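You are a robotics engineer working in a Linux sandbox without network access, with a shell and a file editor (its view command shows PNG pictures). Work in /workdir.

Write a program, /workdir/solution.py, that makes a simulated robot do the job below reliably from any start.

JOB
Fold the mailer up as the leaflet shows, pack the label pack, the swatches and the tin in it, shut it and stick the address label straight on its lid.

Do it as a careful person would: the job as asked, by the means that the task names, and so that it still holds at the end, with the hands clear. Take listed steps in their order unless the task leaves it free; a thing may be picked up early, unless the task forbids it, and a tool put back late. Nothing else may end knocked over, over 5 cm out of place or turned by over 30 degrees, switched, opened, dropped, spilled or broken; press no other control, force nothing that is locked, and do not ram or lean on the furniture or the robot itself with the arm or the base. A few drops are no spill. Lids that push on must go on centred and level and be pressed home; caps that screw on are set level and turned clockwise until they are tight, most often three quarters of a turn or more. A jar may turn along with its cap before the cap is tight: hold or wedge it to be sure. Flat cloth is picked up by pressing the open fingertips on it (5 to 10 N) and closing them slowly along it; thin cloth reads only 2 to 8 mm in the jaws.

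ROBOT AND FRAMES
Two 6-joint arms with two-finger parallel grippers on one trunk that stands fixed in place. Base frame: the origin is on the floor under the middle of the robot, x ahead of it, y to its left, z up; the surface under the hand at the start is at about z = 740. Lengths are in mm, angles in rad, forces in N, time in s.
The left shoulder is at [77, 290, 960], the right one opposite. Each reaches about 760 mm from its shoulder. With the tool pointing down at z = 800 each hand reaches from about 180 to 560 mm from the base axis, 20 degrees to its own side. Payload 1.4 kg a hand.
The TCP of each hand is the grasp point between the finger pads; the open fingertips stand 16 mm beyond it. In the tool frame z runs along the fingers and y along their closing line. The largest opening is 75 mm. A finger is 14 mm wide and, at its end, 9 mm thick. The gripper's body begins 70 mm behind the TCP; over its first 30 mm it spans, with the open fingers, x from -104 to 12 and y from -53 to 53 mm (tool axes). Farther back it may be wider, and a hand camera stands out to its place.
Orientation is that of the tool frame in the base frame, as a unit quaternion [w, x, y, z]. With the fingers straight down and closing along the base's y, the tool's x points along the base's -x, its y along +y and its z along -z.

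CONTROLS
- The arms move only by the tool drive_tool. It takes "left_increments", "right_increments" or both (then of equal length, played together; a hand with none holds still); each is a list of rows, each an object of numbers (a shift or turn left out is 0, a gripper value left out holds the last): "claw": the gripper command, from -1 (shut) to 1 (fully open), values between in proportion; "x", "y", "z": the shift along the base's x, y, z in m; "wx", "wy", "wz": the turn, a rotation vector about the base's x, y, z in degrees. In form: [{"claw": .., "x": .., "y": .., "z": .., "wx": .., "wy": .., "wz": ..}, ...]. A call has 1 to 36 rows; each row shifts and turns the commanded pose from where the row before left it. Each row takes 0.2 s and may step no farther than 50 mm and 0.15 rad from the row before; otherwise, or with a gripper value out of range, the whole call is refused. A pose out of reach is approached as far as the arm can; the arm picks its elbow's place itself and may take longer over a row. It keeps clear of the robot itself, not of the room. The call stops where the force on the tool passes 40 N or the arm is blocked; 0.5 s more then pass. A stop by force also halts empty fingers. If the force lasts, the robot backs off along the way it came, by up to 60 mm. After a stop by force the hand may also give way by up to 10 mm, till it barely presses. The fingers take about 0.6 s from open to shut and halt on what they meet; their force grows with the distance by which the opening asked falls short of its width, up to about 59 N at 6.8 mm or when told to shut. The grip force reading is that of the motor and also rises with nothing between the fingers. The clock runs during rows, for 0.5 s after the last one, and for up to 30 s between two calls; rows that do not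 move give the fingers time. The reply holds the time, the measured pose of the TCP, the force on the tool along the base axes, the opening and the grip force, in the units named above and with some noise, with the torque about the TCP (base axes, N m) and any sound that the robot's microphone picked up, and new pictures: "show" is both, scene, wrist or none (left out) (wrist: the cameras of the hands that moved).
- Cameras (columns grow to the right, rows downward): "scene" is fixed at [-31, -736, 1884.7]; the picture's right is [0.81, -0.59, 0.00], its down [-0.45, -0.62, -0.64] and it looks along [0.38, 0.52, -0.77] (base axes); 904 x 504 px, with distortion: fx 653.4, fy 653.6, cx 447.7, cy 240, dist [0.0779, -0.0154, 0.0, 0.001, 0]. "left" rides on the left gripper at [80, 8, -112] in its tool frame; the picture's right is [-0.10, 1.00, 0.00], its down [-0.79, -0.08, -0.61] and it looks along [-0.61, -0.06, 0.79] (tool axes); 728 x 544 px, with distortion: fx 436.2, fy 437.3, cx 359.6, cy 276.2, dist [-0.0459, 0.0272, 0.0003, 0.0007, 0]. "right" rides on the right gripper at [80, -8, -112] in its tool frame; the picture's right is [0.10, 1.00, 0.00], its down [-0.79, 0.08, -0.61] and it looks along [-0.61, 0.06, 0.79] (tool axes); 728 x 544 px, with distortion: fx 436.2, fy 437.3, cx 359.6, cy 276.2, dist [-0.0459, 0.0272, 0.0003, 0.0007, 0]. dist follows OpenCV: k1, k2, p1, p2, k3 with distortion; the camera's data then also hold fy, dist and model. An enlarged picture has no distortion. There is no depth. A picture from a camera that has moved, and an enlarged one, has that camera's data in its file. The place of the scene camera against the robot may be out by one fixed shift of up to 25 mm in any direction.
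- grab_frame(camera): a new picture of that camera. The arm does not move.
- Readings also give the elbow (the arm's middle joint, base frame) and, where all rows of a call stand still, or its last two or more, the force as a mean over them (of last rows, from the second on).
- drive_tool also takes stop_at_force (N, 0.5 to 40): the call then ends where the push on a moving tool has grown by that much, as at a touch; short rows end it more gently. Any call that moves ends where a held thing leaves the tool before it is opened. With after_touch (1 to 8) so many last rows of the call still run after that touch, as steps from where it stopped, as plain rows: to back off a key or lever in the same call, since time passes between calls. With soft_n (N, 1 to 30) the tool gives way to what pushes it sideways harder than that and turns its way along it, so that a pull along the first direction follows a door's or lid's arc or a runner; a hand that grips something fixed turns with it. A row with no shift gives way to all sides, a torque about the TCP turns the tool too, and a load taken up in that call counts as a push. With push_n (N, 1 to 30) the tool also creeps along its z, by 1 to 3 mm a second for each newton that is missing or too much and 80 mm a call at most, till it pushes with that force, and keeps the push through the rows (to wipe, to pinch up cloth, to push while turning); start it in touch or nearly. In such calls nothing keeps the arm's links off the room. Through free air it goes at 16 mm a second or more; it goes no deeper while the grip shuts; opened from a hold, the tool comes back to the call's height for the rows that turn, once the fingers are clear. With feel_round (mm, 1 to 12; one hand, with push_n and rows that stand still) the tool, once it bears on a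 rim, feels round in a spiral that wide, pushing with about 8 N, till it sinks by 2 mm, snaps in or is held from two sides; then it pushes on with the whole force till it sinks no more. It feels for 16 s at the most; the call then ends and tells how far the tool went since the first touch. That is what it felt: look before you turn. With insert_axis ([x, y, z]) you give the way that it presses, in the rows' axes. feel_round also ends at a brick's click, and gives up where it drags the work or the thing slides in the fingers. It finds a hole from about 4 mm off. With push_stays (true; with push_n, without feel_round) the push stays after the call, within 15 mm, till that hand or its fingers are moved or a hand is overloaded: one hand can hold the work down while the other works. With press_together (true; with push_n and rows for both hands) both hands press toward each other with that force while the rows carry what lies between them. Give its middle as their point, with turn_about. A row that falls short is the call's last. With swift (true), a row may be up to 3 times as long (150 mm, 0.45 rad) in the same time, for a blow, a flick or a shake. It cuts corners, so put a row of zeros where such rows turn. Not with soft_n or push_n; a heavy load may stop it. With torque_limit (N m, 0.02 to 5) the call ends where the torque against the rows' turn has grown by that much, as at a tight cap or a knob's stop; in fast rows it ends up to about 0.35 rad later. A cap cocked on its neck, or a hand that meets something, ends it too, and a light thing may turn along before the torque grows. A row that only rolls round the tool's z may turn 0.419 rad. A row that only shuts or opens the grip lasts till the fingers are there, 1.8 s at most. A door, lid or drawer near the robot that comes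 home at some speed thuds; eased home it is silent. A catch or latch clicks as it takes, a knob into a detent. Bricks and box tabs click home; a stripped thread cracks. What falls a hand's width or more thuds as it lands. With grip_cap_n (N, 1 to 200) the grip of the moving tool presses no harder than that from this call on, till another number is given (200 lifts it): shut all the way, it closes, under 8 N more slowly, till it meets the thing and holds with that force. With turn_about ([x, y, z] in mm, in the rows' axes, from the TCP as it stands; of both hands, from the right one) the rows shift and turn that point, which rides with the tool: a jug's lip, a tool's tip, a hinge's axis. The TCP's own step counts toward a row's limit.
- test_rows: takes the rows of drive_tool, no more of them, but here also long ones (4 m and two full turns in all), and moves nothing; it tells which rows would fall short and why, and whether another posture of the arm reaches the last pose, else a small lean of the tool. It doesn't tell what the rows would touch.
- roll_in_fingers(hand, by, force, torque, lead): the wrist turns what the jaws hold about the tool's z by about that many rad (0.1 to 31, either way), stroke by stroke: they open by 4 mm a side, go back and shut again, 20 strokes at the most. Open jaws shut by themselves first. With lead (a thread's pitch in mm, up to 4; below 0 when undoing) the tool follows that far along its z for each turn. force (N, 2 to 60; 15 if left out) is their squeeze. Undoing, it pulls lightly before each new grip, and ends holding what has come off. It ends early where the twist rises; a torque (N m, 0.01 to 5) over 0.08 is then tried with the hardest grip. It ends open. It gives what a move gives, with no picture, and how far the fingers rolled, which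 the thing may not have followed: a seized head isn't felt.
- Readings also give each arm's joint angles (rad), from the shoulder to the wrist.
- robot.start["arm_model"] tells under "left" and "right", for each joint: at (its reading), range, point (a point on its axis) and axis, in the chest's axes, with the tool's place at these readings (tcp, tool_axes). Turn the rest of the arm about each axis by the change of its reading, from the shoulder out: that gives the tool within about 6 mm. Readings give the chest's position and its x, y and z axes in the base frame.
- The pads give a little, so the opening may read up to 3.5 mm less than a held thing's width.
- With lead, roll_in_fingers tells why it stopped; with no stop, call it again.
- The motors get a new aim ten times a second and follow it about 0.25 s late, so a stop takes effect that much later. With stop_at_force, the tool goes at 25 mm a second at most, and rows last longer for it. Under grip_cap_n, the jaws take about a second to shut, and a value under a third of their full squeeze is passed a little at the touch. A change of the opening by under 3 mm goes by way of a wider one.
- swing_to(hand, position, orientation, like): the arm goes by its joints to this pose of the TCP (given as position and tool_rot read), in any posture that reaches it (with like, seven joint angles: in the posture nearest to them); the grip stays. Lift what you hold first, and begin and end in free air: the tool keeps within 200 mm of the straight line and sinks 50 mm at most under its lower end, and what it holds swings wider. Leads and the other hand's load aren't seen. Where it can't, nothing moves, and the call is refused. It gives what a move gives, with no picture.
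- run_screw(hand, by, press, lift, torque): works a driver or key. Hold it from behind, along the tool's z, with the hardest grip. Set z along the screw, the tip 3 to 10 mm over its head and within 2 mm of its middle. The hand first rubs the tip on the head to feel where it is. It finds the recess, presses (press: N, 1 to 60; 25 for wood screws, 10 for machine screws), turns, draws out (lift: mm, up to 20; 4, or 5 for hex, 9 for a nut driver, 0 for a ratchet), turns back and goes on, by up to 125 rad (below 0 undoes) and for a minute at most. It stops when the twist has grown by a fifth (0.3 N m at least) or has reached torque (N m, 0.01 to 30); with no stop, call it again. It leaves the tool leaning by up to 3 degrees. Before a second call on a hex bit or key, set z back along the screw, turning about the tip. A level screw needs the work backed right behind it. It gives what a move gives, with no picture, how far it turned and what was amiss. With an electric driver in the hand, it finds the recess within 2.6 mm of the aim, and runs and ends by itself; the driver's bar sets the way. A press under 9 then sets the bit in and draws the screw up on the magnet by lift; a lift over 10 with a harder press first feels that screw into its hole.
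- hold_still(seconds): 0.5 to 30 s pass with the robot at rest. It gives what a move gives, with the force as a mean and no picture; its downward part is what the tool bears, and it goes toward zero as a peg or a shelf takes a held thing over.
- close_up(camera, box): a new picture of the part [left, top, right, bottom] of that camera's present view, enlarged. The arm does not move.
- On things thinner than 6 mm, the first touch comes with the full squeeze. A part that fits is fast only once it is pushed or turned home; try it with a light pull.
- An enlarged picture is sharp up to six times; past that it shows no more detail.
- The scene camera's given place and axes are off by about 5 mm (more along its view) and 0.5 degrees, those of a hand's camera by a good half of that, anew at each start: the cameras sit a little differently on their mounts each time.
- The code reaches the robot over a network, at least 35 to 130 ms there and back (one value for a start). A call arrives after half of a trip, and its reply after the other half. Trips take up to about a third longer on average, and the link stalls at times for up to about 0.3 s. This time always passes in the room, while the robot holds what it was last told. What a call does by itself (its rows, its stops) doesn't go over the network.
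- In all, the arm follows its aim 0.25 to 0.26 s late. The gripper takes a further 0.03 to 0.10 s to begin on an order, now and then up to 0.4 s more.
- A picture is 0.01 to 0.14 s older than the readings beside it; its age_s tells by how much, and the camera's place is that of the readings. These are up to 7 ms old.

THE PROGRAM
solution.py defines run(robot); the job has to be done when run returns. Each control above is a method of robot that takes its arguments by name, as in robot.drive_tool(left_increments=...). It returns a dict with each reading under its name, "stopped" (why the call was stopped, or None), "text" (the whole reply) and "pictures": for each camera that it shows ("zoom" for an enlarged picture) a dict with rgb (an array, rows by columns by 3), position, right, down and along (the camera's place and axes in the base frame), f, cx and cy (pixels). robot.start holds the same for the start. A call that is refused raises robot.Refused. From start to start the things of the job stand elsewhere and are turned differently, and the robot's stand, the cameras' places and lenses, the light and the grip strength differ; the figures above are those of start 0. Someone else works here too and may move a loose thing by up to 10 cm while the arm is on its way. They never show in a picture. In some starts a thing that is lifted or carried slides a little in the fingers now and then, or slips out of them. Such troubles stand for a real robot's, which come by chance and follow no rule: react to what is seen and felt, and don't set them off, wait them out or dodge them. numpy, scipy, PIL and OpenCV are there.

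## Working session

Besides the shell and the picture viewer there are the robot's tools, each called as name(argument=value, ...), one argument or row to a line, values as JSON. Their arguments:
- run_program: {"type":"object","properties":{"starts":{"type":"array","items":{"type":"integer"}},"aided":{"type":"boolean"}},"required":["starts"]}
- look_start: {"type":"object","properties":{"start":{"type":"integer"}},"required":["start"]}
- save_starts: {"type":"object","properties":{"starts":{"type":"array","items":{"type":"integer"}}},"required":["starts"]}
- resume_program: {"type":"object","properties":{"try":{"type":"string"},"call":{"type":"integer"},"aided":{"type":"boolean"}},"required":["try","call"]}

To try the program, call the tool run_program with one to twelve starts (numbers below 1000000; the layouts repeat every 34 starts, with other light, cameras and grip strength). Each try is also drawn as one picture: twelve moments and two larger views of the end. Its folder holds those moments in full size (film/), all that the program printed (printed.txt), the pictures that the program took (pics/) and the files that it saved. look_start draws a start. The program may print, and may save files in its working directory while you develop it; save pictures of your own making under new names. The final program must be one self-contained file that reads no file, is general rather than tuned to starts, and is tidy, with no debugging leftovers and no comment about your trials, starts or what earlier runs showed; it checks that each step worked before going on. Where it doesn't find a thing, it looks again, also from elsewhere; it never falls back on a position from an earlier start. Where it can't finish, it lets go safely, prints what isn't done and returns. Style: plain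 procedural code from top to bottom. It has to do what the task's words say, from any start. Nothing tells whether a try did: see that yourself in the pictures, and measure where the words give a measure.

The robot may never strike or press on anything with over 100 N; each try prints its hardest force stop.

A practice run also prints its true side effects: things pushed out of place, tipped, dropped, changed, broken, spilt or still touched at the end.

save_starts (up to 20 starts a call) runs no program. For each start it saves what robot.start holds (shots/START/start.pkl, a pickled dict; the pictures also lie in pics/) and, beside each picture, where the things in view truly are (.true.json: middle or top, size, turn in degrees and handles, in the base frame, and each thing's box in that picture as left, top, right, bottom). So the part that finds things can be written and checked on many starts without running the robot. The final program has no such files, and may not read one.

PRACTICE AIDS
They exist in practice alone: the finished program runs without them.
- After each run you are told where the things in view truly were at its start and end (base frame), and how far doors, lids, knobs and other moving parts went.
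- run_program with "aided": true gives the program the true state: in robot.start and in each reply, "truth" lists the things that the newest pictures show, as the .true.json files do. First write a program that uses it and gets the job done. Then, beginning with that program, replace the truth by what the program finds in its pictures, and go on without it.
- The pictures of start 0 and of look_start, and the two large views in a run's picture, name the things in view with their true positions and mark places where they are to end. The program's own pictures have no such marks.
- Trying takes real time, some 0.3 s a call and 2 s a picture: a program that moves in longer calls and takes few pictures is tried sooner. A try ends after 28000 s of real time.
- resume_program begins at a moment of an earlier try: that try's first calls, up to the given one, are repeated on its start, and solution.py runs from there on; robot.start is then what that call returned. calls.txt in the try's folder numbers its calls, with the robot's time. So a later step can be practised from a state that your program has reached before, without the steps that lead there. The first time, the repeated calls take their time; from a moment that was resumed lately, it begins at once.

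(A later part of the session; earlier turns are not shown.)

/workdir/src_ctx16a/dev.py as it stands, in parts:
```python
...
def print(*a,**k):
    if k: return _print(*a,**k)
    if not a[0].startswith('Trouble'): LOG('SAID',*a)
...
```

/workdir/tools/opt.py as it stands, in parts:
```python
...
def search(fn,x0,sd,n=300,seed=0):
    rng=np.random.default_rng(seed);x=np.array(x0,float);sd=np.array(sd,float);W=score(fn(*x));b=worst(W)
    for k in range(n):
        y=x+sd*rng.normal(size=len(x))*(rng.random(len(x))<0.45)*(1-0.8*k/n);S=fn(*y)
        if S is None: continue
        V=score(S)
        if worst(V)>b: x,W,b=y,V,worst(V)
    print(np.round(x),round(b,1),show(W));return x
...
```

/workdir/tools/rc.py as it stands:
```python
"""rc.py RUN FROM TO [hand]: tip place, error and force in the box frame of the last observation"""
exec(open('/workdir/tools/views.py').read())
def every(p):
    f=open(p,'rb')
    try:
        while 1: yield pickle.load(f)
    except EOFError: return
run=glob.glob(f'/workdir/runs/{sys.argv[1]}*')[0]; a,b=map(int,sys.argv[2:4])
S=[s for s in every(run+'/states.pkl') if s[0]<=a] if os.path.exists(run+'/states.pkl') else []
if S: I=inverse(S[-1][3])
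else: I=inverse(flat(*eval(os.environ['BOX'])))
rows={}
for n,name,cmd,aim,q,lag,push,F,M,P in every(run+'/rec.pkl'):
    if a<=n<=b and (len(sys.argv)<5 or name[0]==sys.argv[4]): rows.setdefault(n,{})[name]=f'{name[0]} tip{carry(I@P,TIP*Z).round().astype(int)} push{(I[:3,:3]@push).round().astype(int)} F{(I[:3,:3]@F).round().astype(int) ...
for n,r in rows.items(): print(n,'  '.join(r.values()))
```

View /workdir/v/a.png

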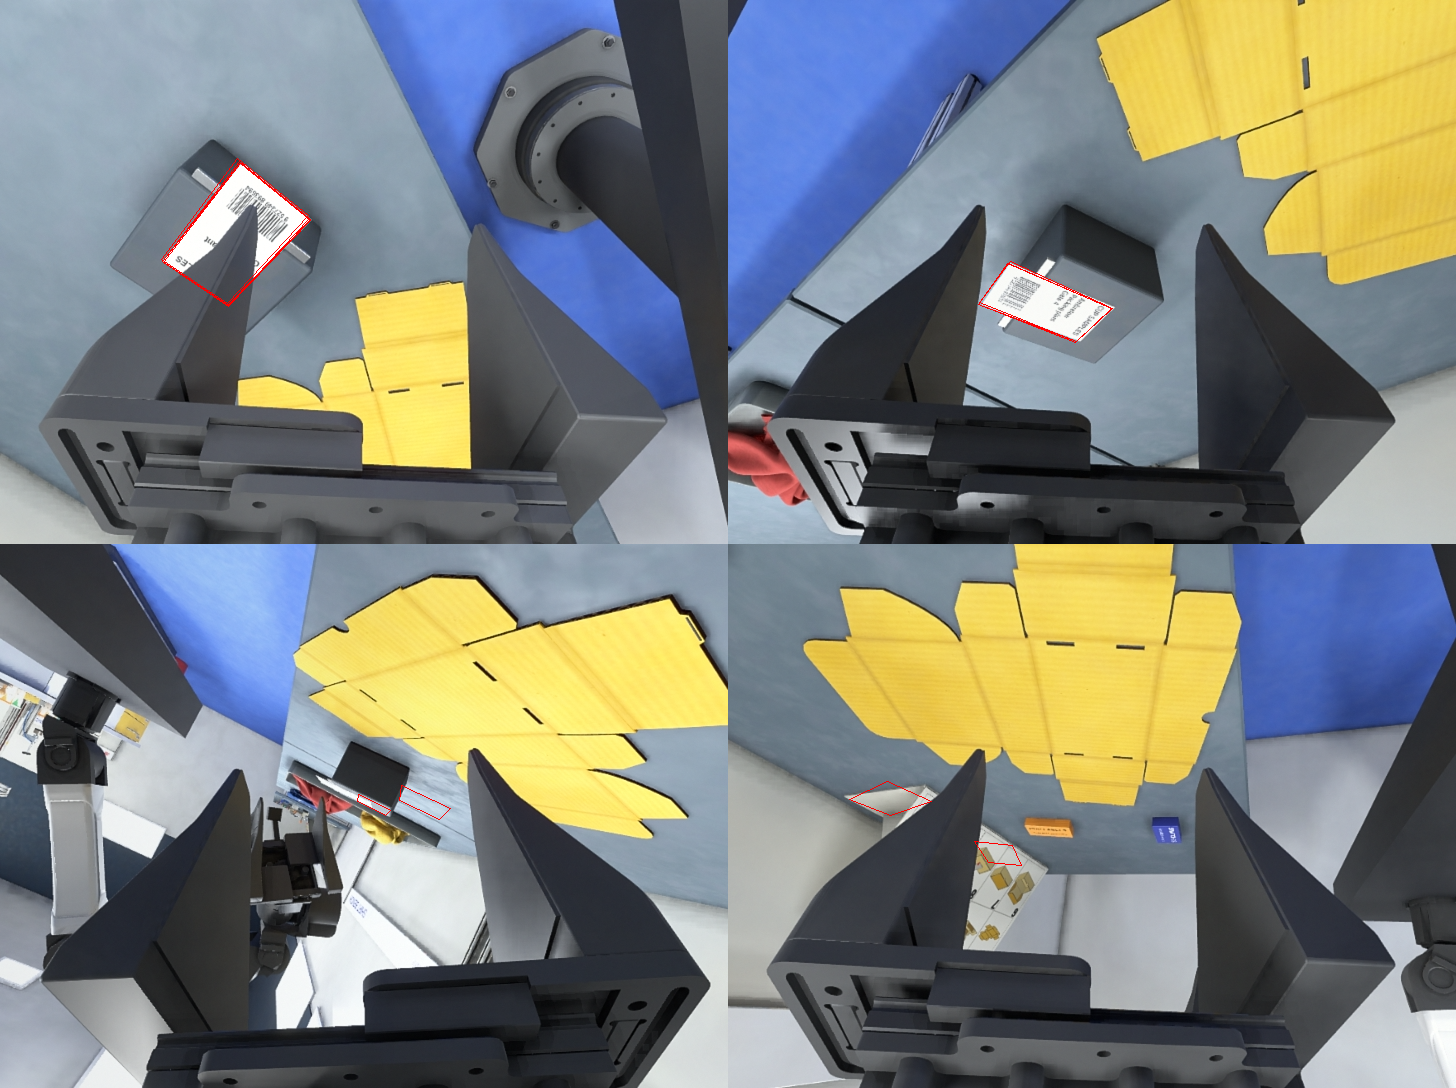

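```bash
cd /workdir && cat tools/regress.py | head -50; nproc; ls runs | grep -c start; ls runs/*/views.pkl | wc -l
```

```text
"""regress.py FILTER-EXPR [run-glob] : refit logged observations; e = expected dict, T = truth angles"""
exec(open('/workdir/tools/views.py').read())
import multiprocessing as mp
TN={'front':'front wall','back':'back wall','lid':'lid','tuck':'tuck flap'}
for s_,w_ in((-1,'left'),(1,'right')):
    for k_,n_ in(('front ear','front ear'),('back ear','back ear'),('outer','outer wall'),('top','wall top'),('inner','inner wall'),('wing','lid wing')): TN[k_,s_]=w_+' '+n_
def short(k): return k if isinstance(k,str) else ''.join(w[0] for w in k[0].split())+'-+'[k[1]>0]
def states(run):
    f=open(f'/workdir/runs/{run}/states.pkl','rb'); S=[]
    try:
        while 1: S.append(pickle.load(f))
    except EOFError: return S
def cases(pattern):
    for d in sorted(glob.glob('/workdir/runs/'+pattern)):
        run=d.split('/')[-1]
        if not os.path.exists(d+'/views.pkl'): continue
        R=records(run)
        for n,T,D,box,angles,seen in states(run):
            rs=[r for r in R if n-2<=r['n']<=n and isinstance(r['tag'],tuple)]
            if not rs: continue
            _,e,before,box0=rs[0]['tag']
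            yield SimpleNamespace(run=run,n=n,rs=rs,e=dict(e),before=before,box0=box0,old=angles,T={k:T[TN[k]]['now'] for k in FOLDS if TN[k] in seen})
TWEAK=lambda c:None
def one(i):
    c=C[i]; job=mkjob(c.run); V=[mkview(job,r,True) for r in c.rs]; TWEAK(c)
    box,a,sh=fit_mailer(V,c.box0,c.before,c.e)
    keys=[k for k in FOLDS if k in c.e or k in c.T and abs(c.T[k]-a[k])>6]
    bad=any(k in c.T and abs(c.T[k]-a[k])>6 and k!='tuck' or abs(a[k]-c.old[k])>6 and k!='tuck' for k in keys)
    return bad,f'{c.run[-11:]} {c.n} sh{sh:.2f} '+' '.join(f"{short(k)} {c.T.get(k,np.nan):.0f}:{c.old[k]:.0f}>{a[k]:.0f}" for k in keys),a,c.T,c.old
if __name__=='__main__':
    cv2.setNumThreads(1)
    if len(sys.argv)>3: exec(sys.argv[3])
    C=[c for c in cases(sys.argv[2]) if eval(sys.argv[1],dict(e=c.e,T=c.T,b=c.before,c=c))]
    with mp.Pool(2) as p: R=p.map(one,range(len(C)),1)
    for r in R:
        if r[0]: print(r[1])
    print(len(R),'cases')
    pickle.dump([r[1:] for r in R],open('/workdir/v/regress.pkl','wb'))
2
181
87
```

```bash
cd /workdir && sed -n '/^def turn_back/,$p' src/d_fold.py; ./sl 100_start54 395 625 215
```

```text
def turn_back(job, side, start, end, holder):
    """One hand takes a back ear over from the holder and turns the wall on by it. Tells if it has the ear."""
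    arm = arm_at(job, side)

    def plan(lean):
        wall = panel_pose("back", {"back": start})
        grip = inverse(wall) @ hand(carry(wall, (side * 95, 99, 36)), 90, -lean * Y, (0, 0, TIP - 9))
        poses = [panel_pose("back", {"back": angle}) @ grip for angle in np.linspace(start, end, 4)]
        return [placed(job, shift(z=55) @ poses[0])] + [placed(job, pose, push=-7 * Z) for pose in poses]

    path = within_reach(arm, plan, (13, 17, 21, 25, 30, 35))
    go_above(job, arm, path[1].pose, 45, 55)
    move(job, arm, point(path[1].pose, speed=60), within=2)
    move(job, arm, point(path[1].pose, 0), grip_cap_n=200)
    move(job, arm, point(path[1].pose, push=-4 * Z))
    if arm.width < 0.8:
        let_go(job, arm)
        return False
    if holder:
        let_go(job, holder)
        swing(job, holder, rest_pose(holder))
    move(job, arm, path[2:], speed=110)
    MARK(job,end,arm)
    return True


def raise_back(job):
    """Swing the back wall up hand over hand: let go half way, it would tip the mailer over.
    The left hand keeps hold of it."""
    holder, angle = None, job.angles["back"]
    side = 1 if 22 < angle <= 42 else -1
    for _ in range(8):
        end = 91 if side < 0 and angle > 42 else max(49 + 15 * side, angle + 4)
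        if turn_back(job, side, angle, end, holder):
            holder, angle, side = arm_at(job, side), end - 3, -side
            if end < 91:
                continue
            move(job, holder, point(holder.goal, push=-10 * Z))
        observe(job, {"back": angle})
        angle = job.angles["back"]
        if angle > 80 and side > 0:
            return
        LOG('back again',round(angle))
        if holder:
            holder.goal = holder.pose
    raise Trouble("the back wall did not come up")


def side_path(job, side):
    out = side * X
    start = job.angles["top", side] + job.angles["inner", side]
    bite = min(15, INNER * np.sin(np.radians(start)) - 7)

    def way(outer, top, inner, depth, opening, tilt, aside, press):
        total = outer + top + inner
        hinge = (98.3 * out + CARD / 2 * Z + OUTER * direction(out, outer) + TOP * direction(out, outer + top))
        if total < 90 - tilt:
            tip = hinge + direction(out, total) * INNER - direction(out, 90 - tilt) * depth
        else:
            tip = hinge + direction(out, total) * (INNER - depth)
        corner = 7 * np.sin(np.radians(aside)) * max(0, -np.cos(np.radians(total + tilt)))
        tip = tip + direction(out, total - 90) * (CARD / 2 + corner)
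        back = np.interp(total + tilt, [165, 195], [6.5, 0])
        pose = turn(np.cross(Z, out), tilt) @ hand((0, 0, 0), 90, -aside * Y)
        middle = tip + direction(out, -tilt) * (back + opening / 2) + np.interp(aside, [30, 40, 51], [21, 30, 44]) * Y
        return placed(job, shift(*middle) @ pose, opening, -press * Z)

    return [way(*stage) for stage in (
        (0, 0, start, bite, 0, 25, 10, 0), (6, 6, 32, bite - 1, 0, 25, 10, 0), (20, 10, 44, 17, 0, 25, 15, 0),
        (42, 11, 54, 21, 0, 25, 22, 0), (56, 11, 63, 24, 40, 25, 24, 0), (61, 11, 77, 25, 66, 32, 24, 0),
        (63, 11, 86, 25, 66, 48, 24, 0), (66, 11, 86, 25, 43, 49, 24, 0), (79, 11, 76, 26, 43, 45, 28, 0),
        (93, 11, 68, 28, 43, 38, 32, 0), (93, 11, 92, 25, 40, 24, 36, 0), (91, 12, 117, 22, 35, 12, 40, 2),
        (90, 14, 134, 20, 28, 4, 45, 3), (90, 35, 130, 18, 19, 2, 51, 3))]


def roll_side(job, side):
    """Lift a side flap by its edge and roll it over the ears. Tells if the jaws then straddle the wall."""
    arm = arm_at(job, side)
    path = side_path(job, side)
    if job.angles["outer", side] < 20:
        approach_edge(job, arm, path[0].pose, side * X, 0)
    else:
        path = path[2:]
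        go_above(job, arm, path[0].pose, 0, 60)
    move(job, arm, path, speed=70, grip_cap_n=200)
    MARK(job,'rolled',arm,arm_at(job,-side))
    return carry(inverse(job.box) @ arm.pose, TIP * Z)[2] < 48


def astride(job, side, height, opening, press, tilt=4):
    """A waypoint with the jaws astride a side wall and the palm over its top."""
    pose = turn(Y, -side * tilt, (side * 95, 0, 35)) @ hand((side * 95, 45, height), 90, -52 * Y)
    return placed(job, pose, opening, -press * Z)


def hold_wall(job, side):
    arm = arm_at(job, side)
    go_above(job, arm, astride(job, side, 17, 30, 0, -2).pose, 30, 65)
    arm.touch = np.array([0, 0, -85.0])
    move(job, arm, [astride(job, side, *stage, -2) for stage in ((30, 30, 0), (19, 30, 4), (17, 17, 14))], speed=50)


def lock_side(job, side):
    """Squeeze a rolled wall together and press on it with the palm; it slips down as the grip
    eases, till its tabs click. The hand stays on the wall to hold the mailer."""
    arm = arm_at(job, side)

    def way(*values):
        return astride(job, side, *values)

    job.clicks = 0
    for force in (31, 33, 35, 35):
        arm.touch = np.array([0, 0, -85.0])
        try:
            if arm.push[2] > -10:
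                move(job, arm, [way(24, 20, 3), way(18, 18, 10)], speed=40)
                MARK(job,'set',arm)
            move(job, arm, [way(17, None, 14), way(17, 0, 14), way(16, 0, 19), way(16, 0, 24)], grip_cap_n=200)
            press = 24 + np.clip(force - np.linalg.norm(arm.force), 3, 12)
            move(job, arm, [way(16, 0, press / 2 + 12), way(16, 0, press)])
            MARK(job,round(press),arm)
            move(job, arm, [way(16, 0, press)] * 3, grip_cap_n=1)
            move(job, arm, [way(16, arm.width + 4.5, press)] * 2, grip_cap_n=200)
            if job.clicks:
                move(job, arm, [way(16, None, press + 2)] * 3)
        except Stopped:
            pass
        MARK(job,force,arm)
        if job.clicks:
            break
    move(job, arm, [point(arm.goal, 17, 0.7 * arm.push), way(17, 17, 14), way(17, 17, 14, -2)], grip_cap_n=200)
    return job.clicks > 0


def fold_side(job, side):
    """Roll a side wall and lock it. For the right one the left hand holds the back wall up, and eases it
    a little so that the rolled wall's top fits in beside it. For the left one the right hand holds the right wall."""
    arm, holder = arm_at(job, side), arm_at(job, -side)
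    if side > 0:
        raise_back(job)
    elif not holder.push.any():
        hold_wall(job, -side)
    hold = point(holder.goal, push=holder.push)
    for _ in range(2):
        if roll_side(job, side):
            if side > 0:
                eased = job.box @ turn(X, -4, (0, 59, 0)) @ inverse(job.box) @ holder.pose
                move(job, holder, point(eased, push=-3 * Z))
            if lock_side(job, side):
                job.angles.update({("outer", side): 90, ("top", side): 84, ("inner", side): 96, "back": 85,
                                   ("front ear", side): 90, ("back ear", side): 90})
                job.locked.append(side)
                let_go(job, job.arms[0], 35)
                if side < 0:
                    let_go(job, holder, 30)
                return {"back": 85, "lid": 0}
            move(job, holder, hold)
        let_go(job, arm, 60)
        observe(job, {("outer", side): 45, ("inner", side): 65})
    raise Trouble("a side wall did not lock")
[404 778s] 91  l:tip[-95.9  26.   36. ] err[-0.9 -3.9  1.7] F[-0.3  2.3  9.6] w1 F=87 B=92 L=-6 box=[379, 82, 743],-101,t1
[408 781s] ==> (380,79,-100) sh0.92 OFF[ 2.6 -0.7] 0.5 t1 back:92
[418 804s]    ~ stopped in row 5 (right hand): the held thing left the tool; the commanded pose is now the measured one
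[422 806s] rolled  r:tip[75.9 41.  45.1] err[-14.5  -3.   15.3] F[ 1.  -4.7 11.9] w20 l:tip[-108.1   28.    35.2] err[-12.5  -5.7   0.9] F[-1.5  4.9  7. ] w1 F~87 B~92 L~-5 rW=-2 box=[388, 90, 741],-94,t0
[425 810s] set  r:tip[82.8 47.5 25.3] err[-13.4   2.5   7.3] F[ 0.7 -0.6 10.9] w19 F~87 B~92 L~-5 lW=-2 rW~-2 box=[389, 89, 742],-94,t0
[428 813s] 30  r:tip[76.3 36.2  9. ] err[-20.   -8.8  -7. ] F[ 4.4 -3.8 28.8] w8 F~87 B=88 L~-5 lW=-2 rW~-2 box=[388, 102, 742],-97,t1
[429 814s]    ~ heard: click, click
[432 816s] 31  r:tip[78.3 35.6  2.7] err[-18.   -9.4 -13.4] F[-2.9 -2.4 26. ] w15 F~87 B=88 L~-5 lW=-2 rW~-2 box=[388, 102, 743],-97,t1
[438 826s] ==> (389,85,-96) sh0.77 back:83 lid:-0
[451 848s] rolled  l:tip[-82.9  35.6  21.9] err[ 7.4 -8.4 -7.9] F[1.7 0.4 2.9] w20 r:tip[101.1  23.2  10.4] err[-3.3 -5.5 -6.6] F[-2.1 -0.3  8.9] w17 F~87 B=84 L~-1 lW~-2 rW~-1 box=[392, 78, 741],-100,t0
[453 851s] set  l:tip[-85.6  38.   14.6] err[10.6 -7.  -3.4] F[ 2.5 -6.9 16. ] w18 F~87 B=84 L~-1 lW~-2 rW~-1 box=[392, 78, 741],-100,t0
[459 856s] 31  l:tip[-82.7  40.2  15.3] err[0.1 0.  0. ] F[-3.4 -1.8  7.4] w8 F~87 B=84 L~-1 lW~-2 rW~-1 box=[394, 75, 741],-100,t0
[461 858s] set  l:tip[-89.   38.2  11.8] err[ 7.1 -6.8 -6.2] F[ 1.  -3.3 11.8] w19 F~87 B=84 L~-1 lW~-2 rW~-1 box=[393, 76, 741],-99,t0
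[462 860s]    ~ stops so far: 1, the hardest at 40 N
[462 860s]    ~ stopped in row 3 (right hand): the force on the tool passed its limit at 40 N (the readings are from after the stop); the commanded pose is now the measured one
[466 862s] 33  l:tip[-83.4  39.7  12.9] err[0.2 0.  0.1] F[-1.9 -0.6  2.5] w9 F~87 B=84 L~-1 lW~-2 rW~-1 box=[395, 75, 742],-98,t0
[468 864s] set  l:tip[-88.7  39.   11.8] err[ 7.5 -6.  -6.3] F[ 0.4 -4.4 12.8] w18 F~87 B=84 L~-1 lW~-2 rW~-1 box=[395, 76, 741],-98,t0
[471 867s] 29  l:tip[-86.9  32.5   4.3] err[  9.4 -12.5 -11.7] F[ 1.  -4.2 33.9] w9 F~87 B=84 L~-1 lW~-2 rW~-1 box=[395, 75, 742],-98,t0
[474 870s] 35  l:tip[-87.8  33.6   2.7] err[  8.6 -11.4 -13.3] F[ 1.5 -4.7 30.2] w13 F~87 B=84 L~-1 lW~-2 rW~-1 box=[395, 75, 741],-98,t0
[477 873s] 32  l:tip[-86.7  33.    3.4] err[  9.6 -12.  -12.7] F[-0.2 -4.5 33.4] w9 F~87 B=84 L~-1 lW~-2 rW~-1 box=[395, 75, 742],-98,t0
[480 876s] 35  l:tip[-87.5  34.3   3.2] err[  8.8 -10.7 -12.8] F[ 1.5 -7.1 35.6] w15 F~87 B=84 L~-1 lW~-2 rW~-1 box=[395, 75, 741],-98,t0
[487 886s] ==> (398,75,-98) sh0.76 o-:85 i-:67!95
[491 901s] rolled  l:tip[-92.7  20.3   9.1] err[ -2.4 -23.7 -20.7] F[ 0.6 -2.7  5.9] w19 r:tip[96.5 17.8 10.8] err[ 2.2 -4.7 -6.2] F[-1.6  2.3  8.7] w17 F~87 B=84 L~-1 lW~-2 rW~-1 box=[401, 70, 742],-102,t0
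[493 903s] set  l:tip[-92.9  33.3   9.6] err[  3.3 -11.7  -8.5] F[-0.8 -7.3 13.6] w18 F~87 B=84 L~-1 lW~-2 rW~-1 box=[404, 68, 741],-104,t0
[496 906s] 27  l:tip[-87.7  29.5   2.7] err[  8.6 -15.5 -13.4] F[-6.6 -9.4 29.6] w9 F=84 B~84 L~-1 lW~-2 rW~-1 box=[409, 65, 741],-101,t0
[499 908s] 31  l:tip[-90.7  30.9   2.7] err[  5.6 -14.1 -13.4] F[-1.6 -6.4 29.2] w16 F=84 B~84 L~-1 lW~-2 rW~-1 box=[409, 64, 741],-102,t0
[500 910s]    ~ stopped in row 3 (right hand): the force on the tool passed its limit at 40 N (the readings are from after the stop); the commanded pose is now the measured one
[504 912s] 33  l:tip[-83.2  37.2  10.8] err[ 0.5 -0.   0. ] F[-1.4 -0.6  2.2] w9 F=84 B~84 L~-1 lW~-2 rW~-1 box=[410, 64, 742],-102,t0
[506 914s] set  l:tip[-89.   35.9   9.3] err[ 7.1 -9.1 -8.7] F[ 0.2 -7.2 14.4] w18 F=84 B~84 L~-1 lW~-2 rW~-1 box=[411, 63, 741],-102,t0
[509 917s] 28  l:tip[-86.   30.4   2.5] err[ 10.3 -14.6 -13.6] F[-5.5 -4.2 30. ] w9 F=83 B~84 L~-1 lW~-2 rW~-1 box=[411, 63, 742],-102,t0
[512 920s] 35  l:tip[-88.9  32.4   2.4] err[  7.5 -12.6 -13.6] F[ 0.2 -7.2 27.5] w16 F=83 B~84 L~-1 lW~-2 rW~-1 box=[411, 63, 741],-102,t0
[515 923s] 28  l:tip[-84.3  32.3   2.2] err[ 12.1 -12.7 -13.8] F[-5.3 -8.3 29.4] w9 F=83 B~84 L~-1 lW~-2 rW~-1 box=[411, 62, 741],-102,t0
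[518 925s] 35  l:tip[-88.   33.5   2.6] err[  8.3 -11.5 -13.5] F[-0.1 -9.4 28. ] w15 F=83 B~84 L~-1 lW~-2 rW~-1 box=[411, 62, 741],-103,t0
[525 936s] ==> (413,60,-103) sh0.76 o-:85 i-:63!101
[525 936s] TROUBLE fold_side (-1,) a side wall did not lock
[532 950s] ==> (407,71,-100) sh0.82 fe-:107!90 o-:90 t-:73!78 i-:66!101
[543 976s] ==> (385,83,-100) sh0.81 t-:73!78 i-:65!101
[549 997s] rolled  l:tip[-91.8  19.1   9.3] err[ -1.5 -24.9 -20.5] F[-0.4 -0.3  1.7] w19 r:tip[100.5  42.2  11.2] err[ 6.2 -2.8 -5.8] F[ 1.4 -2.6 15.6] w17 F=90 B=84 lW~-1 rW=-1 box=[384, 78, 741],-99,t0
[551 999s] set  l:tip[-93.6  30.8  10. ] err[  2.6 -14.2  -8.1] F[-0.2 -4.8 16.1] w18 F~90 B=84 lW=-1 rW=-1 box=[384, 78, 741],-99,t0
[554 1002s] 27  l:tip[-92.   26.8   3.5] err[  4.3 -18.2 -12.6] F[-2.1 -7.1 35.8] w9 F~90 B=84 lW=-1 rW=-1 box=[384, 78, 741],-100,t0
[557 1004s] 31  l:tip[-93.5  27.2   3.3] err[  2.9 -17.8 -12.8] F[ 0.7 -6.2 33.5] w14 F~90 B=84 lW=-1 rW=-1 box=[384, 78, 741],-100,t0
[560 1007s] 27  l:tip[-92.9  28.4   5. ] err[  3.4 -16.6 -11.1] F[-2.  -6.7 34.6] w9 F~90 B=84 lW=-1 rW=-1 box=[384, 78, 741],-100,t0
[563 1010s] 33  l:tip[-92.9  28.6   4.4] err[  3.5 -16.4 -11.6] F[ 0.9 -6.3 32.8] w14 F~90 B=84 lW=-1 rW=-1 box=[385, 78, 741],-100,t0
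[566 1013s] 28  l:tip[-91.1  28.4   4.5] err[  5.2 -16.6 -11.6] F[-3.9 -7.  33.3] w9 F~90 B=84 lW=-1 rW=-1 box=[385, 78, 741],-100,t0
[569 1015s] 35  l:tip[-92.9  28.7   4.3] err[  3.5 -16.3 -11.8] F[-0.3 -7.8 32.8] w14 F~90 B=84 lW=-1 rW=-1 box=[385, 78, 741],-100,t0
[572 1018s] 27  l:tip[-92.2  28.8   4.8] err[  4.1 -16.2 -11.3] F[-3.2 -6.4 33.6] w9 F~90 B=84 lW=-1 rW=-1 box=[385, 78, 741],-100,t0
[575 1021s] 35  l:tip[-92.9  29.3   3.9] err[  3.4 -15.7 -12.1] F[ 1.2 -7.1 31.9] w15 F~90 B=84 lW=-1 rW=-1 box=[385, 78, 741],-100,t0
[582 1032s] ==> (388,77,-100) sh0.77 o-:90 i-:65!93
[586 1049s] rolled  l:tip[-94.9  24.8  10.4] err[ -4.6 -19.2 -19.3] F[-0.8 -0.2  1.8] w19 r:tip[95.2 39.7 12.4] err[ 6.1 -1.3 -4.6] F[ 1.4 -1.6 16.7] w17 F=90 B=84 lW~-1 rW=-1 box=[386, 77, 741],-100,t0
[588 1050s] set  l:tip[-97.7  31.3   9.8] err[ -1.5 -13.7  -8.3] F[-0.5 -6.3 16.5] w18 F~90 B=84 lW=-1 rW=-1 box=[386, 77, 741],-100,t0
[591 1053s] 27  l:tip[-95.2  26.1   3.2] err[  1.2 -18.9 -12.9] F[-6.5 -5.4 36.4] w9 F~90 B=84 lW=-1 rW=-1 box=[387, 77, 741],-100,t0
[594 1056s] 31  l:tip[-97.5  27.5   3.5] err[ -1.2 -17.5 -12.5] F[-3.4 -7.7 34. ] w16 F~90 B=84 lW=-1 rW=-1 box=[387, 77, 741],-100,t0
[597 1059s] 27  l:tip[-95.2  27.4   3.8] err[  1.1 -17.6 -12.2] F[-7.5 -7.4 36.4] w9 F~90 B=84 lW=-1 rW=-1 box=[387, 77, 741],-100,t0
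[600 1061s] 33  l:tip[-97.7  28.2   3.4] err[ -1.3 -16.8 -12.6] F[-1.5 -6.9 32.1] w14 F~90 B=84 lW=-1 rW=-1 box=[387, 77, 741],-100,t0
[603 1064s] 27  l:tip[-95.2  28.    4. ] err[  1.2 -17.  -12.1] F[-6.7 -6.8 32.8] w9 F~90 B=84 lW=-1 rW=-1 box=[387, 77, 741],-100,t0
[606 1067s] 35  l:tip[-97.   28.6   3.6] err[ -0.7 -16.4 -12.4] F[-0.5 -6.1 32.3] w14 F~90 B=84 lW=-1 rW=-1 box=[387, 77, 741],-100,t0
[609 1070s] 27  l:tip[-95.1  28.6   4.1] err[  1.2 -16.4 -12. ] F[-6.9 -5.7 34.4] w9 F~90 B=84 lW=-1 rW=-1 box=[387, 77, 741],-100,t0
[612 1073s] 35  l:tip[-97.3  29.    3.8] err[ -0.9 -16.  -12.3] F[-0.3 -6.3 32. ] w14 F~90 B=84 lW=-1 rW=-1 box=[387, 77, 741],-100,t0
[619 1084s] ==> (390,76,-100) sh0.78 o-:90 i-:69!91
[619 1084s] TROUBLE fold_side (-1,) a side wall did not lock
```

```bash
cd /workdir && awk '{n=substr($1,2)+0} n>=438 && n<=712' runs/100_start54/log.txt | grep -v '~ ' | python3 -c "
import sys,re
for l in sys.stdin:
    print(' '.join(l.split()[:3]),' '.join(re.findall(r'\b(?:l(?:fe|be|O|P|I)|F|B)[=~]\S+',l)))" | awk 'NR<=36 || NR%5==0'; python3 -W ignore tools/rc.py 100_start54 452 470; sed -n '454,464p' runs/100_start54/calls.txt | cut -c1-250
```

```text
[438 826s] ==> 
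[451 848s] rolled F~87 B=84 lfe=90 lbe=90 lO=90 lP=39 lI=127
[453 851s] set F~87 B=84 lfe=90 lbe=90 lO=90 lP=48 lI=124
[459 856s] 31 F~87 B=84 lfe=90 lbe=90 lO=90 lP=58 lI=121
[461 858s] set F~87 B=84 lfe=90 lbe=90 lO=90 lP=80 lI=100
[466 862s] 33 F~87 B=84 lfe=90 lbe=90 lO=90 lP=80 lI=100
[468 864s] set F~87 B=84 lfe=90 lbe=90 lO=90 lP=78 lI=102
[471 867s] 29 F~87 B=84 lfe=90 lbe=90 lO=90 lP=78 lI=102
[474 870s] 35 F~87 B=84 lfe=90 lbe=90 lO=90 lP=84 lI=96
[477 873s] 32 F~87 B=84 lfe=90 lbe=90 lO=90 lP=84 lI=97
[480 876s] 35 F~87 B=84 lfe=90 lbe=90 lO=90 lP=85 lI=95
[487 886s] ==> 
[491 901s] rolled F~87 B=84 lfe=90 lbe=90 lO=90 lP=83 lI=97
[493 903s] set F~87 B=84 lfe=90 lbe=90 lO=90 lP=81 lI=99
[496 906s] 27 F=84 B~84 lfe=90 lbe=90 lO=90 lP=80 lI=100
[499 908s] 31 F=84 B~84 lfe=90 lbe=90 lO=90 lP=81 lI=99
[504 912s] 33 F=84 B~84 lfe=90 lbe=90 lO=90 lP=80 lI=100
[506 914s] set F=84 B~84 lfe=90 lbe=90 lO=90 lP=79 lI=101
[509 917s] 28 F=83 B~84 lfe=90 lbe=90 lO=90 lP=78 lI=102
[512 920s] 35 F=83 B~84 lfe=90 lbe=90 lO=90 lP=78 lI=102
[515 923s] 28 F=83 B~84 lfe=90 lbe=90 lO=90 lP=78 lI=102
[518 925s] 35 F=83 B~84 lfe=90 lbe=90 lO=90 lP=79 lI=102
[525 936s] ==> 
[525 936s] TROUBLE 
[532 950s] ==> 
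[543 976s] ==> 
[549 997s] rolled F=90 B=84 lfe~90 lbe=90 lO=90 lP=77 lI=102
[551 999s] set F~90 B=84 lfe~90 lbe=90 lO=90 lP=79 lI=102
[554 1002s] 27 F~90 B=84 lfe~90 lbe=90 lO=90 lP=81 lI=99
[557 1004s] 31 F~90 B=84 lfe~90 lbe=90 lO=90 lP=85 lI=96
[560 1007s] 27 F~90 B=84 lfe~90 lbe=90 lO=90 lP=86 lI=94
[563 1010s] 33 F~90 B=84 lfe~90 lbe=90 lO=90 lP=86 lI=94
[566 1013s] 28 F~90 B=84 lfe~90 lbe=90 lO=90 lP=86 lI=94
[569 1015s] 35 F~90 B=84 lfe~90 lbe=90 lO=90 lP=86 lI=94
[572 1018s] 27 F~90 B=84 lfe~90 lbe=90 lO=90 lP=86 lI=94
[575 1021s] 35 F~90 B=84 lfe~90 lbe=90 lO=90 lP=86 lI=94
[591 1053s] 27 F~90 B=84 lfe~90 lbe=90 lO=90 lP=86 lI=95
[606 1067s] 35 F~90 B=84 lfe~90 lbe=90 lO=90 lP=89 lI=91
[626 1099s] ==> 
[643 1143s] 27 F~90 B=84 lfe~90 lbe=90 lO=90 lP=88 lI=92
[658 1157s] 35 F~90 B=84 lfe~90 lbe=90 lO=90 lP=88 lI=92
[677 1192s] 31 F~90 B=84 lfe~90 lbe=90 lO=90 lP=89 lI=91
[692 1206s] 27 F~90 B=84 lfe~90 lbe=90 lO=90 lP=88 lI=92
[709 1234s] SAID 
452 l tip[-86  38  15] push[  0   0 -10] F[ 3 -7 16] w18.2  r tip[101  23  11] push[  0   0 -14] F[-3  1  8] w17.1
454 l tip[-85  35   9] push[  0   0 -24] F[-8 -8 34] w8.8  r tip[103  25  11] push[  0   0 -14] F[-2  1  8] w17.1
455 l tip[-85  34   7] push[  0   0 -27] F[-7 -6 37] w8.8  r tip[103  25  11] push[  0   0 -14] F[-2  2  9] w17.1
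456 l tip[-83  40  15] push[  0   0 -27] F[-2 -4  8] w8.5  r tip[104  25  11] push[  0   0 -14] F[-2  0  9] w17.1
457 l tip[-83  40  15] push[  0   0 -27] F[-3 -2  6] w8.4  r tip[102  26  12] push[  0   0 -14] F[-1 -1  4] w17.1
458 l tip[-83  40  15] push[0 0 0] F[-3 -2  7] w8.4  r tip[103  25  11] push[  0   0 -14] F[-1  2  8] w17.1
460 l tip[-89  38  12] push[  0   0 -10] F[ 1 -3 12] w18.7  r tip[104  25  11] push[  0   0 -14] F[-2  2  8] w17.1
462 l tip[-84  39  13] push[  0   0 -24] F[-4 -2  7] w8.8  r tip[104  26  13] push[  0   0 -14] F[ 1 -1  3] w17.1
463 l tip[-84  40  13] push[  0   0 -24] F[-3 -1  5] w8.8  r tip[104  26  13] push[  0   0 -14] F[1 0 3] w17.1
464 l tip[-84  40  13] push[  0   0 -24] F[-3 -1  2] w8.8  r tip[104  26  13] push[  0   0 -14] F[ 1 -1  2] w17.1
465 l tip[-83  40  13] push[0 0 0] F[-2 -1  2] w8.7  r tip[105  26  12] push[  0   0 -14] F[-4  3  7] w17.1
467 l tip[-89  39  12] push[  0   0 -10] F[ 0 -4 13] w17.6  r tip[105  25  12] push[  0   0 -14] F[-5  2  7] w17.1
469 l tip[-86  35   6] push[  0   0 -24] F[ 1 -4 30] w8.8  r tip[104  25  11] push[  0   0 -14] F[-2  2  7] w17.1
470 l tip[-87  32   4] push[  0   0 -29] F[ 1 -4 34] w8.8  r tip[104  25  11] push[  0   0 -14] F[-4  2  7] w17.1
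454 852.7 s drive_tool
455 853.7 s drive_tool
456 854.6 s swing_to
457 855.4 s swing_to
458 856.4 s drive_tool
459 856.5 s grab_frame
460 858.5 s drive_tool
461 858.6 s grab_frame
462 859.9 s drive_tool
463 860.7 s swing_to
464 861.5 s swing_to
```

View /workdir/runs/100_start54/film.png

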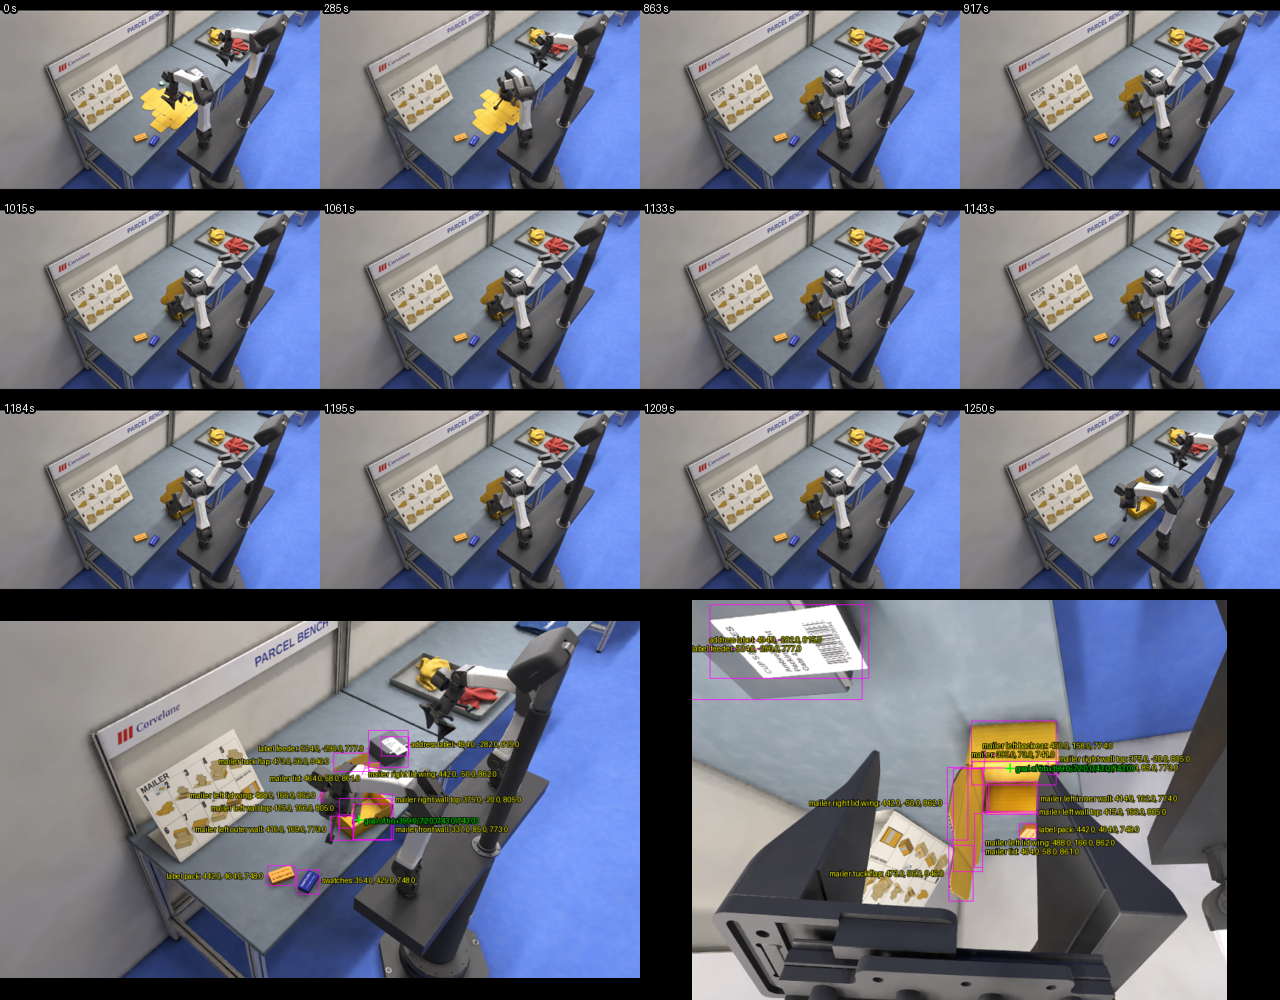

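```bash
cd /workdir && python3 - <<'E'
import glob,re,collections
C=collections.Counter()
for d in sorted(glob.glob('runs/*start*')):
    try: L=open(d+'/log.txt').read().split('\n'); K={int(l.split()[0]):l.split()[-1] for l in open(d+'/calls.txt') if l.strip() and l.split()[0].isdigit()}
    except Exception as e: continue
    for l in L:
        m=re.match(r'\[(\d+) .*~ (heard.*)',l)
        if m:
            k=K.get(int(m.group(1))); C[k,m.group(2)[:30]]+=1
            if k!='drive_tool': print(d,l[:100],k)
print(C)
E
grep -n "def look\b" -A12 src/*.py; grep -n "def hand_view" -A16 src/b_vis.py; grep -n "robot\." src/[a-g]_*.py
```

```text
runs/064_start7 [341 578s]    ~ heard: click, click swing_to
Counter({('drive_tool', 'heard: click, click'): 78, ('drive_tool', 'heard: thud'): 2, ('swing_to', 'heard: click, click'): 1, ('drive_tool', 'heard: thud, thud'): 1})
src/b_vis.py:92:def look(job, *arms):
src/b_vis.py-93-    """Views from these hands, once they have come to rest."""
src/b_vis.py-94-    take_readings(job, job.robot.hold_still(seconds=0.8))
src/b_vis.py-95-    return [hand_view(job, arm) for arm in arms]
src/b_vis.py-96-
src/b_vis.py-97-
src/b_vis.py-98-def tints(rgb):
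src/b_vis.py-99-    """How much each pixel is of a colour, whatever the exposure."""
src/b_vis.py-100-    red, green, blue = cv2.GaussianBlur(rgb.astype(np.float32), (0, 0), 0.7).transpose(2, 0, 1)
src/b_vis.py-101-    warm = (np.minimum(red, 1.15 * green) - blue) / (red + 25)
src/b_vis.py-102-    warm = np.maximum(warm, np.minimum(0.6, warm * np.interp(green, [245, 254], [1, 4]))).astype(np.float32)
src/b_vis.py-103-    return {"warm": warm, "orange": (red - green) / (red + 25),
src/b_vis.py-104-            "blue": (blue - green) / (blue + 25), "green": (green - np.maximum(red, blue)) / (green + 25),
82:def hand_view(job, arm):
83-    picture = job.robot.grab_frame(camera=arm.name)["pictures"][arm.name]
84-    arm.joints = solve(arm, camera_pose(picture) @ inverse(arm.lens), arm.joints)[0]
85-    arm.pose = true_pose(arm, arm.joints, arm.lag)
86-    view = SimpleNamespace(picture=picture, arm=arm, joints=arm.joints, lag=arm.lag, tints=tints(picture["rgb"]))
87-    view.camera = camera_of(view)
88-    view.hidden = arms_in_picture(job, picture, view.camera)
89-    return view
90-
91-
92-def look(job, *arms):
93-    """Views from these hands, once they have come to rest."""
94-    take_readings(job, job.robot.hold_still(seconds=0.8))
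95-    return [hand_view(job, arm) for arm in arms]
96-
97-
98-def tints(rgb):
src/a_core.py:181:    take_readings(job, job.robot.swing_to(hand=arm.name, position=pose[:3, 3].tolist(),
src/a_core.py:270:        reply = job.robot.drive_tool(**{arm.name + "_increments": own for arm, own in zip(arms, rows)}, **options)
src/b_card.py:53:    """The mailer's poses while it turns about its middle, which goes round by `bulge` toward the robot."""
src/b_vis.py:83:    picture = job.robot.grab_frame(camera=arm.name)["pictures"][arm.name]
src/b_vis.py:94:    take_readings(job, job.robot.hold_still(seconds=0.8))
src/c_act.py:84:            except (Trouble, job.robot.Refused):
src/d_fold.py:8:    """The arm on that side of the mailer, when its front wall faces the robot."""
src/g_main.py:34:    except (Trouble, job.robot.Refused) as trouble:
src/g_main.py:140:    job = SimpleNamespace(robot=robot, arms=[make_arm(robot.start, name) for name in HANDS],
src/g_main.py:143:    take_readings(job, robot.start)
src/g_main.py:149:        except (Trouble, ValueError, robot.Refused) as trouble:
```

```bash
cd /workdir && python3 - <<'E'
import glob,re
# tip height and wall-top angle at the end of each pressing round, and whether a click ended it
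for d in sorted(glob.glob('runs/09[4-9]*start*')+glob.glob('runs/100*')):
    try: L=open(d+'/log.txt').read().split('\n')
    except: continue
    o=[]
    for l in L:
        m=re.match(r'\[(\d+) \d+s\] (2[5-9]|3[0-6])  ([lr]):tip\[\s*(\S+)\s+(\S+)\s+(\S+?)\s*\].* F\[\s*\S+\s+\S+\s+(\S+?)\s*\] w(\d+)(.*)',l)
        if m and abs(float(m.group(4)))>60:
            s=m.group(3); p=re.search(s+r'P[=~](\S+)',m.group(9))
            if p and len(o)<9: o.append(f"{s}{float(m.group(6)):.0f}/{float(m.group(7)):.0f}N/w{m.group(8)}/P{p.group(1)}")
    print(d[5:].replace('start',''),' '.join(o))
E
```

```text
094_9 
095_68 l44/8N/w2/P1 r11/29N/w8/P58 r8/28N/w14/P84 l16/2N/w8/P58 l3/32N/w9/P70 l0/30N/w14/P84
095_71 r6/26N/w9/P58 r4/23N/w15/P82 l6/27N/w9/P59 l4/25N/w14/P83
095_73 r9/28N/w8/P58 r4/25N/w15/P83 l9/30N/w8/P60 l5/26N/w13/P83
095_75 
095_76 r9/26N/w8/P58 r6/23N/w15/P82 l5/31N/w9/P58 l-0/27N/w16/P84
095_81 r9/28N/w8/P57 r3/27N/w15/P69 r2/28N/w8/P68 r0/32N/w15/P88 l5/28N/w8/P58 l3/25N/w15/P84
095_82 l46/9N/w2/P1 r6/26N/w8/P58 r2/24N/w14/P84 l7/29N/w8/P58 l3/26N/w14/P84
095_85 r5/28N/w9/P63 r5/24N/w14/P79 r1/27N/w9/P80 r1/27N/w15/P84 l5/29N/w8/P58 l3/25N/w14/P84
096_41 r11/28N/w8/P58 r7/25N/w15/P83 l6/28N/w8/P58 l3/26N/w14/P82
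096_52 r4/28N/w9/P58 r1/24N/w15/P84 l8/28N/w9/P57 l4/27N/w14/P81
096_53 l43/7N/w2/P1 r10/28N/w8/P58 r5/24N/w14/P82 l19/3N/w8/P57 l5/31N/w9/P69 l3/31N/w14/P80
096_55 r7/28N/w8/P58 r3/24N/w15/P82 l6/27N/w9/P58 l3/26N/w15/P82
096_57 r4/25N/w8/P58 r0/24N/w15/P82 l7/28N/w9/P58 l5/26N/w14/P82
096_58 l50/10N/w2/P1 r7/25N/w8/P58 r3/23N/w14/P83 l11/29N/w8/P58 l6/26N/w15/P82
096_61 l41/7N/w2/P1 r7/28N/w8/P57 r4/24N/w15/P81 l9/29N/w8/P57 l5/25N/w15/P81
096_62 r6/29N/w8/P58 r2/25N/w15/P83 l5/29N/w8/P58 l2/25N/w15/P84
096_63 r10/30N/w8/P58 r6/30N/w14/P85 l18/2N/w8/P58 l5/30N/w9/P71 l3/28N/w14/P84
096_65 
096_66 l46/6N/w2/P1 r8/24N/w9/P58 r3/22N/w15/P83 l11/30N/w8/P58 l8/32N/w15/P84
096_67 r9/28N/w9/P58 r5/25N/w14/P80 l18/1N/w8/P58 l4/30N/w9/P67 l1/28N/w14/P81
097_110 
097_65 
097_67 
097_69 
097_74 
097_77 
097_79 
097_88 
097_98 
098_110 r8/27N/w8/P58 r4/23N/w15/P82 l6/29N/w9/P58 l1/26N/w14/P83
098_55 l41/6N/w2/P1 r6/28N/w9/P58 r2/26N/w15/P81 l8/29N/w8/P58 l3/26N/w14/P81
098_67 r9/27N/w8/P58 r8/24N/w15/P80 l7/29N/w9/P59 l4/25N/w15/P81
098_69 r7/26N/w8/P59 r3/24N/w12/P83 l5/29N/w8/P58 l3/25N/w14/P84
098_77 r5/28N/w8/P58 r1/26N/w14/P82 l6/30N/w9/P58 l2/26N/w14/P81
098_98 
099_108 r6/29N/w8/P58 r2/26N/w14/P84 l10/30N/w8/P59 l5/28N/w12/P87
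099_132 r7/27N/w8/P58 r3/26N/w14/P85 l16/2N/w9/P62 l2/29N/w9/P81 l1/27N/w15/P84
099_38 r8/28N/w9/P57 r5/23N/w15/P83 l9/27N/w8/P57 l6/23N/w15/P82
099_42 
099_46 l41/8N/w2/P1 r6/30N/w9/P58 r4/25N/w15/P81 l17/3N/w8/P57 l1/28N/w8/P62 l-2/26N/w13/P82
099_49 r8/27N/w8/P58 r2/24N/w15/P82 l7/27N/w9/P59 l6/25N/w12/P69 l5/31N/w8/P70 l2/29N/w15/P82
099_54 
099_56 l46/8N/w2/P1 r7/27N/w8/P58 r4/25N/w14/P84 l18/2N/w8/P57 l5/29N/w8/P76 l4/28N/w14/P82
100_36 l43/7N/w2/P1 r7/26N/w9/P58 r3/24N/w14/P82 l23/1N/w18/P46 l5/29N/w9/P58 l2/26N/w15/P83
100_42 r10/27N/w8/P58 r6/23N/w14/P82 l5/31N/w9/P58 l1/27N/w14/P83
100_45 r9/29N/w8/P58 r4/26N/w15/P85 l7/29N/w8/P58 l2/30N/w15/P85
100_50 r6/27N/w8/P58 r3/24N/w14/P83 l8/30N/w9/P58 l4/25N/w15/P82
100_54 l48/10N/w2/P1 r9/29N/w8/P58 r3/26N/w15/P83 l15/7N/w8/P58 l13/2N/w9/P80 l4/34N/w9/P78 l3/30N/w13/P84 l3/33N/w9/P84 l3/36N/w15/P85
100_59 r8/28N/w8/P60 r5/25N/w14/P82 l4/27N/w8/P58 l0/25N/w15/P82
100_60 r7/29N/w8/P58 r3/26N/w14/P84 l22/1N/w18/P48 l4/30N/w8/P58 l0/27N/w14/P84
100_78 l47/9N/w2/P1 r8/28N/w8/P58 r3/24N/w15/P82 l7/27N/w8/P58 l3/26N/w15/P82
```

```bash
cd /workdir && ./sl 100_start42 655 790 230 | grep -v "under \[" ; echo; grep -o "^\[[0-9]* [0-9]*s\] [^ ]* \|F=[0-9]* B[=~][0-9]*" runs/100_start60/log.txt | paste -sd' ' | sed 's/\[/\n[/g' | grep F= | awk '{print $1,$3,$4,$5}' | tail -32 | paste -sd'|'; sed -n '/^def let_go/,/^$/p' src/d_fold.py
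```

```text
[655 1135s] ==> (370,8,-92) sh0.87 lid:95!82 tuck:80!94 w-:85!89
[661 1147s] 34  r:tip[ 12.9 -20.7 104.1] err[ 6.4 -2.  -6.9] F[-2.   2.2 -0.3] w26 F=90 B=85 L=82 T=94 lW=89 rW=89 box=[373, 9, 741],-92,t0
[663 1149s] 20  r:tip[ 14.2 -28.   86.5] err[ 7.7  0.1 -4.9] F[ 1.7 -1.   5. ] w25 F=90 B=85 L=89 T=94 lW=89 rW=89 box=[373, 9, 741],-92,t0
[665 1153s] 0  r:tip[  8.  -20.9  79.7] err[ 1.5 26.9 11.2] F[2.3 0.5 7.4] w54 F=90 B=85 L=89 T=94 lW=89 rW=89 box=[367, 13, 742],-93,t0
[667 1154s] pressed  r:tip[  9.  -21.   77.7] err[ 2.5 26.8 12.2] F[ 3.  -1.  18.7] w54 F=90 B=85 L=89 T=94 lW=89 rW=89 box=[367, 13, 741],-93,t0
[673 1169s] ==> (356,16,-94) sh0.86 lid:82 tuck:89!94 w-:85!89
[684 1192s] ==> (430,-10,-74) sh0.89 front:94!90 lid:81 tuck:97 w-:85!89
[690 1204s] label fit 0.97 [-0.3  1.1 -2. ]
[690 1204s] label vs truth [-2.4  0.4 -2. ] -0.6
[703 1220s] gripped  r:tip[424.7  -9.3  87.1] err[ 3.2  4.5 15.3] F[-0.5 -0.6 -0.1] w0 F=90 B=85 L=82 T=94 lW=89 rW=89 box=[433, -10, 741],-74,t0
[718 1239s]    ~ 2.76 times; it has an f, cx and cy of its own
[718 1239s] hangs 0.99 [ 2.4 49.6 19.1] -1.2
[718 1239s]    label-goal [  5.7   6.2 124. ] -2.0 [ 92. 157.]
[725 1247s] down  r:tip[ 15.6 -24.1  96.3] err[0.  3.2 6.4] F[-0.3 -0.4  3. ] w0 F=90 B=85 L=82 T=94 lW=89 rW=89 box=[435, -9, 741],-74,t0
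[725 1247s]    label-goal [ 1.4  2.2 83. ] -1.0 [ 67. 100.]
[740 1277s]    label-goal [ 1.4  2.2 83. ] -1.0 [ 67. 100.]
[744 1285s] ==> (429,-9,-76) sh0.89 front:94!90 lid:90 tuck:91 w-:85!89 t+:83!78 i+:95!101
[752 1297s] final label 0.88 [ 2.9  1.5 -2.5] -0.5
[752 1297s]    label-goal [ 0.9  0.6 70. ] -1.0 [66. 74.]
[756 1301s] ==> (429,-9,-75) sh0.87 front:94!90 w-:84!89 i+:95!101
[769 1325s] ==> (429,-14,-77) sh0.83 lid:94 tuck:82!90 t+:83!78 i+:95!102
[777 1337s] final label 0.84 [ 4.1 -0.4 -4.2] -1.3
[777 1337s]    label-goal [ 1.6  0.1 64. ] -1.0 [62. 66.]
[781 1341s] ==> (430,-14,-77) sh0.83 lid:93 tuck:82!90 t+:83!78 i+:95!102
[781 1341s] SAID Giving up: the lid is not all the way down. Not done: stick the address label on.
[784 1348s] END F=90 B=90 L=93 T=90 lW~89 rW=88 box=[433, -13, 741],-77,t0

[330 34 F=87 B=32|[339 64 F=87 B=65|[351 91 F=87 B=92|[442 floor F=90 B=84|[446 in F=90 B=84|[472 floor F=90 B=84|[476 in F=90 B=84|[499 floor F=90 B=84|[503 in F=90 B=84|[516 held F=90 B=84|[518 stretch F=90 B=84|[520 more F=90 B=84|[522 more F=90 B=84|[596 34 F=90 B=84|[598 20 F=90 B=84|[600 0 F=90 B=84|[602 pressed F=90 B=84|[616 34 F=90 B=84|[618 20 F=90 B=84|[620 0 F=90 B=84|[622 pressed F=90 B=84|[655 gripped F=90 B~84|[677 down F=90 B=84|[734 END F=83 B~83
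def let_go(job, arm, opening=40):
    move(job, arm, [point(arm.goal, push=arm.push / 3), point(arm.goal)])
    move(job, arm, [point(arm.goal, opening), point(arm.goal), shift(z=75) @ arm.goal], grip_cap_n=200)
    arm.touch = TIP * Z
```

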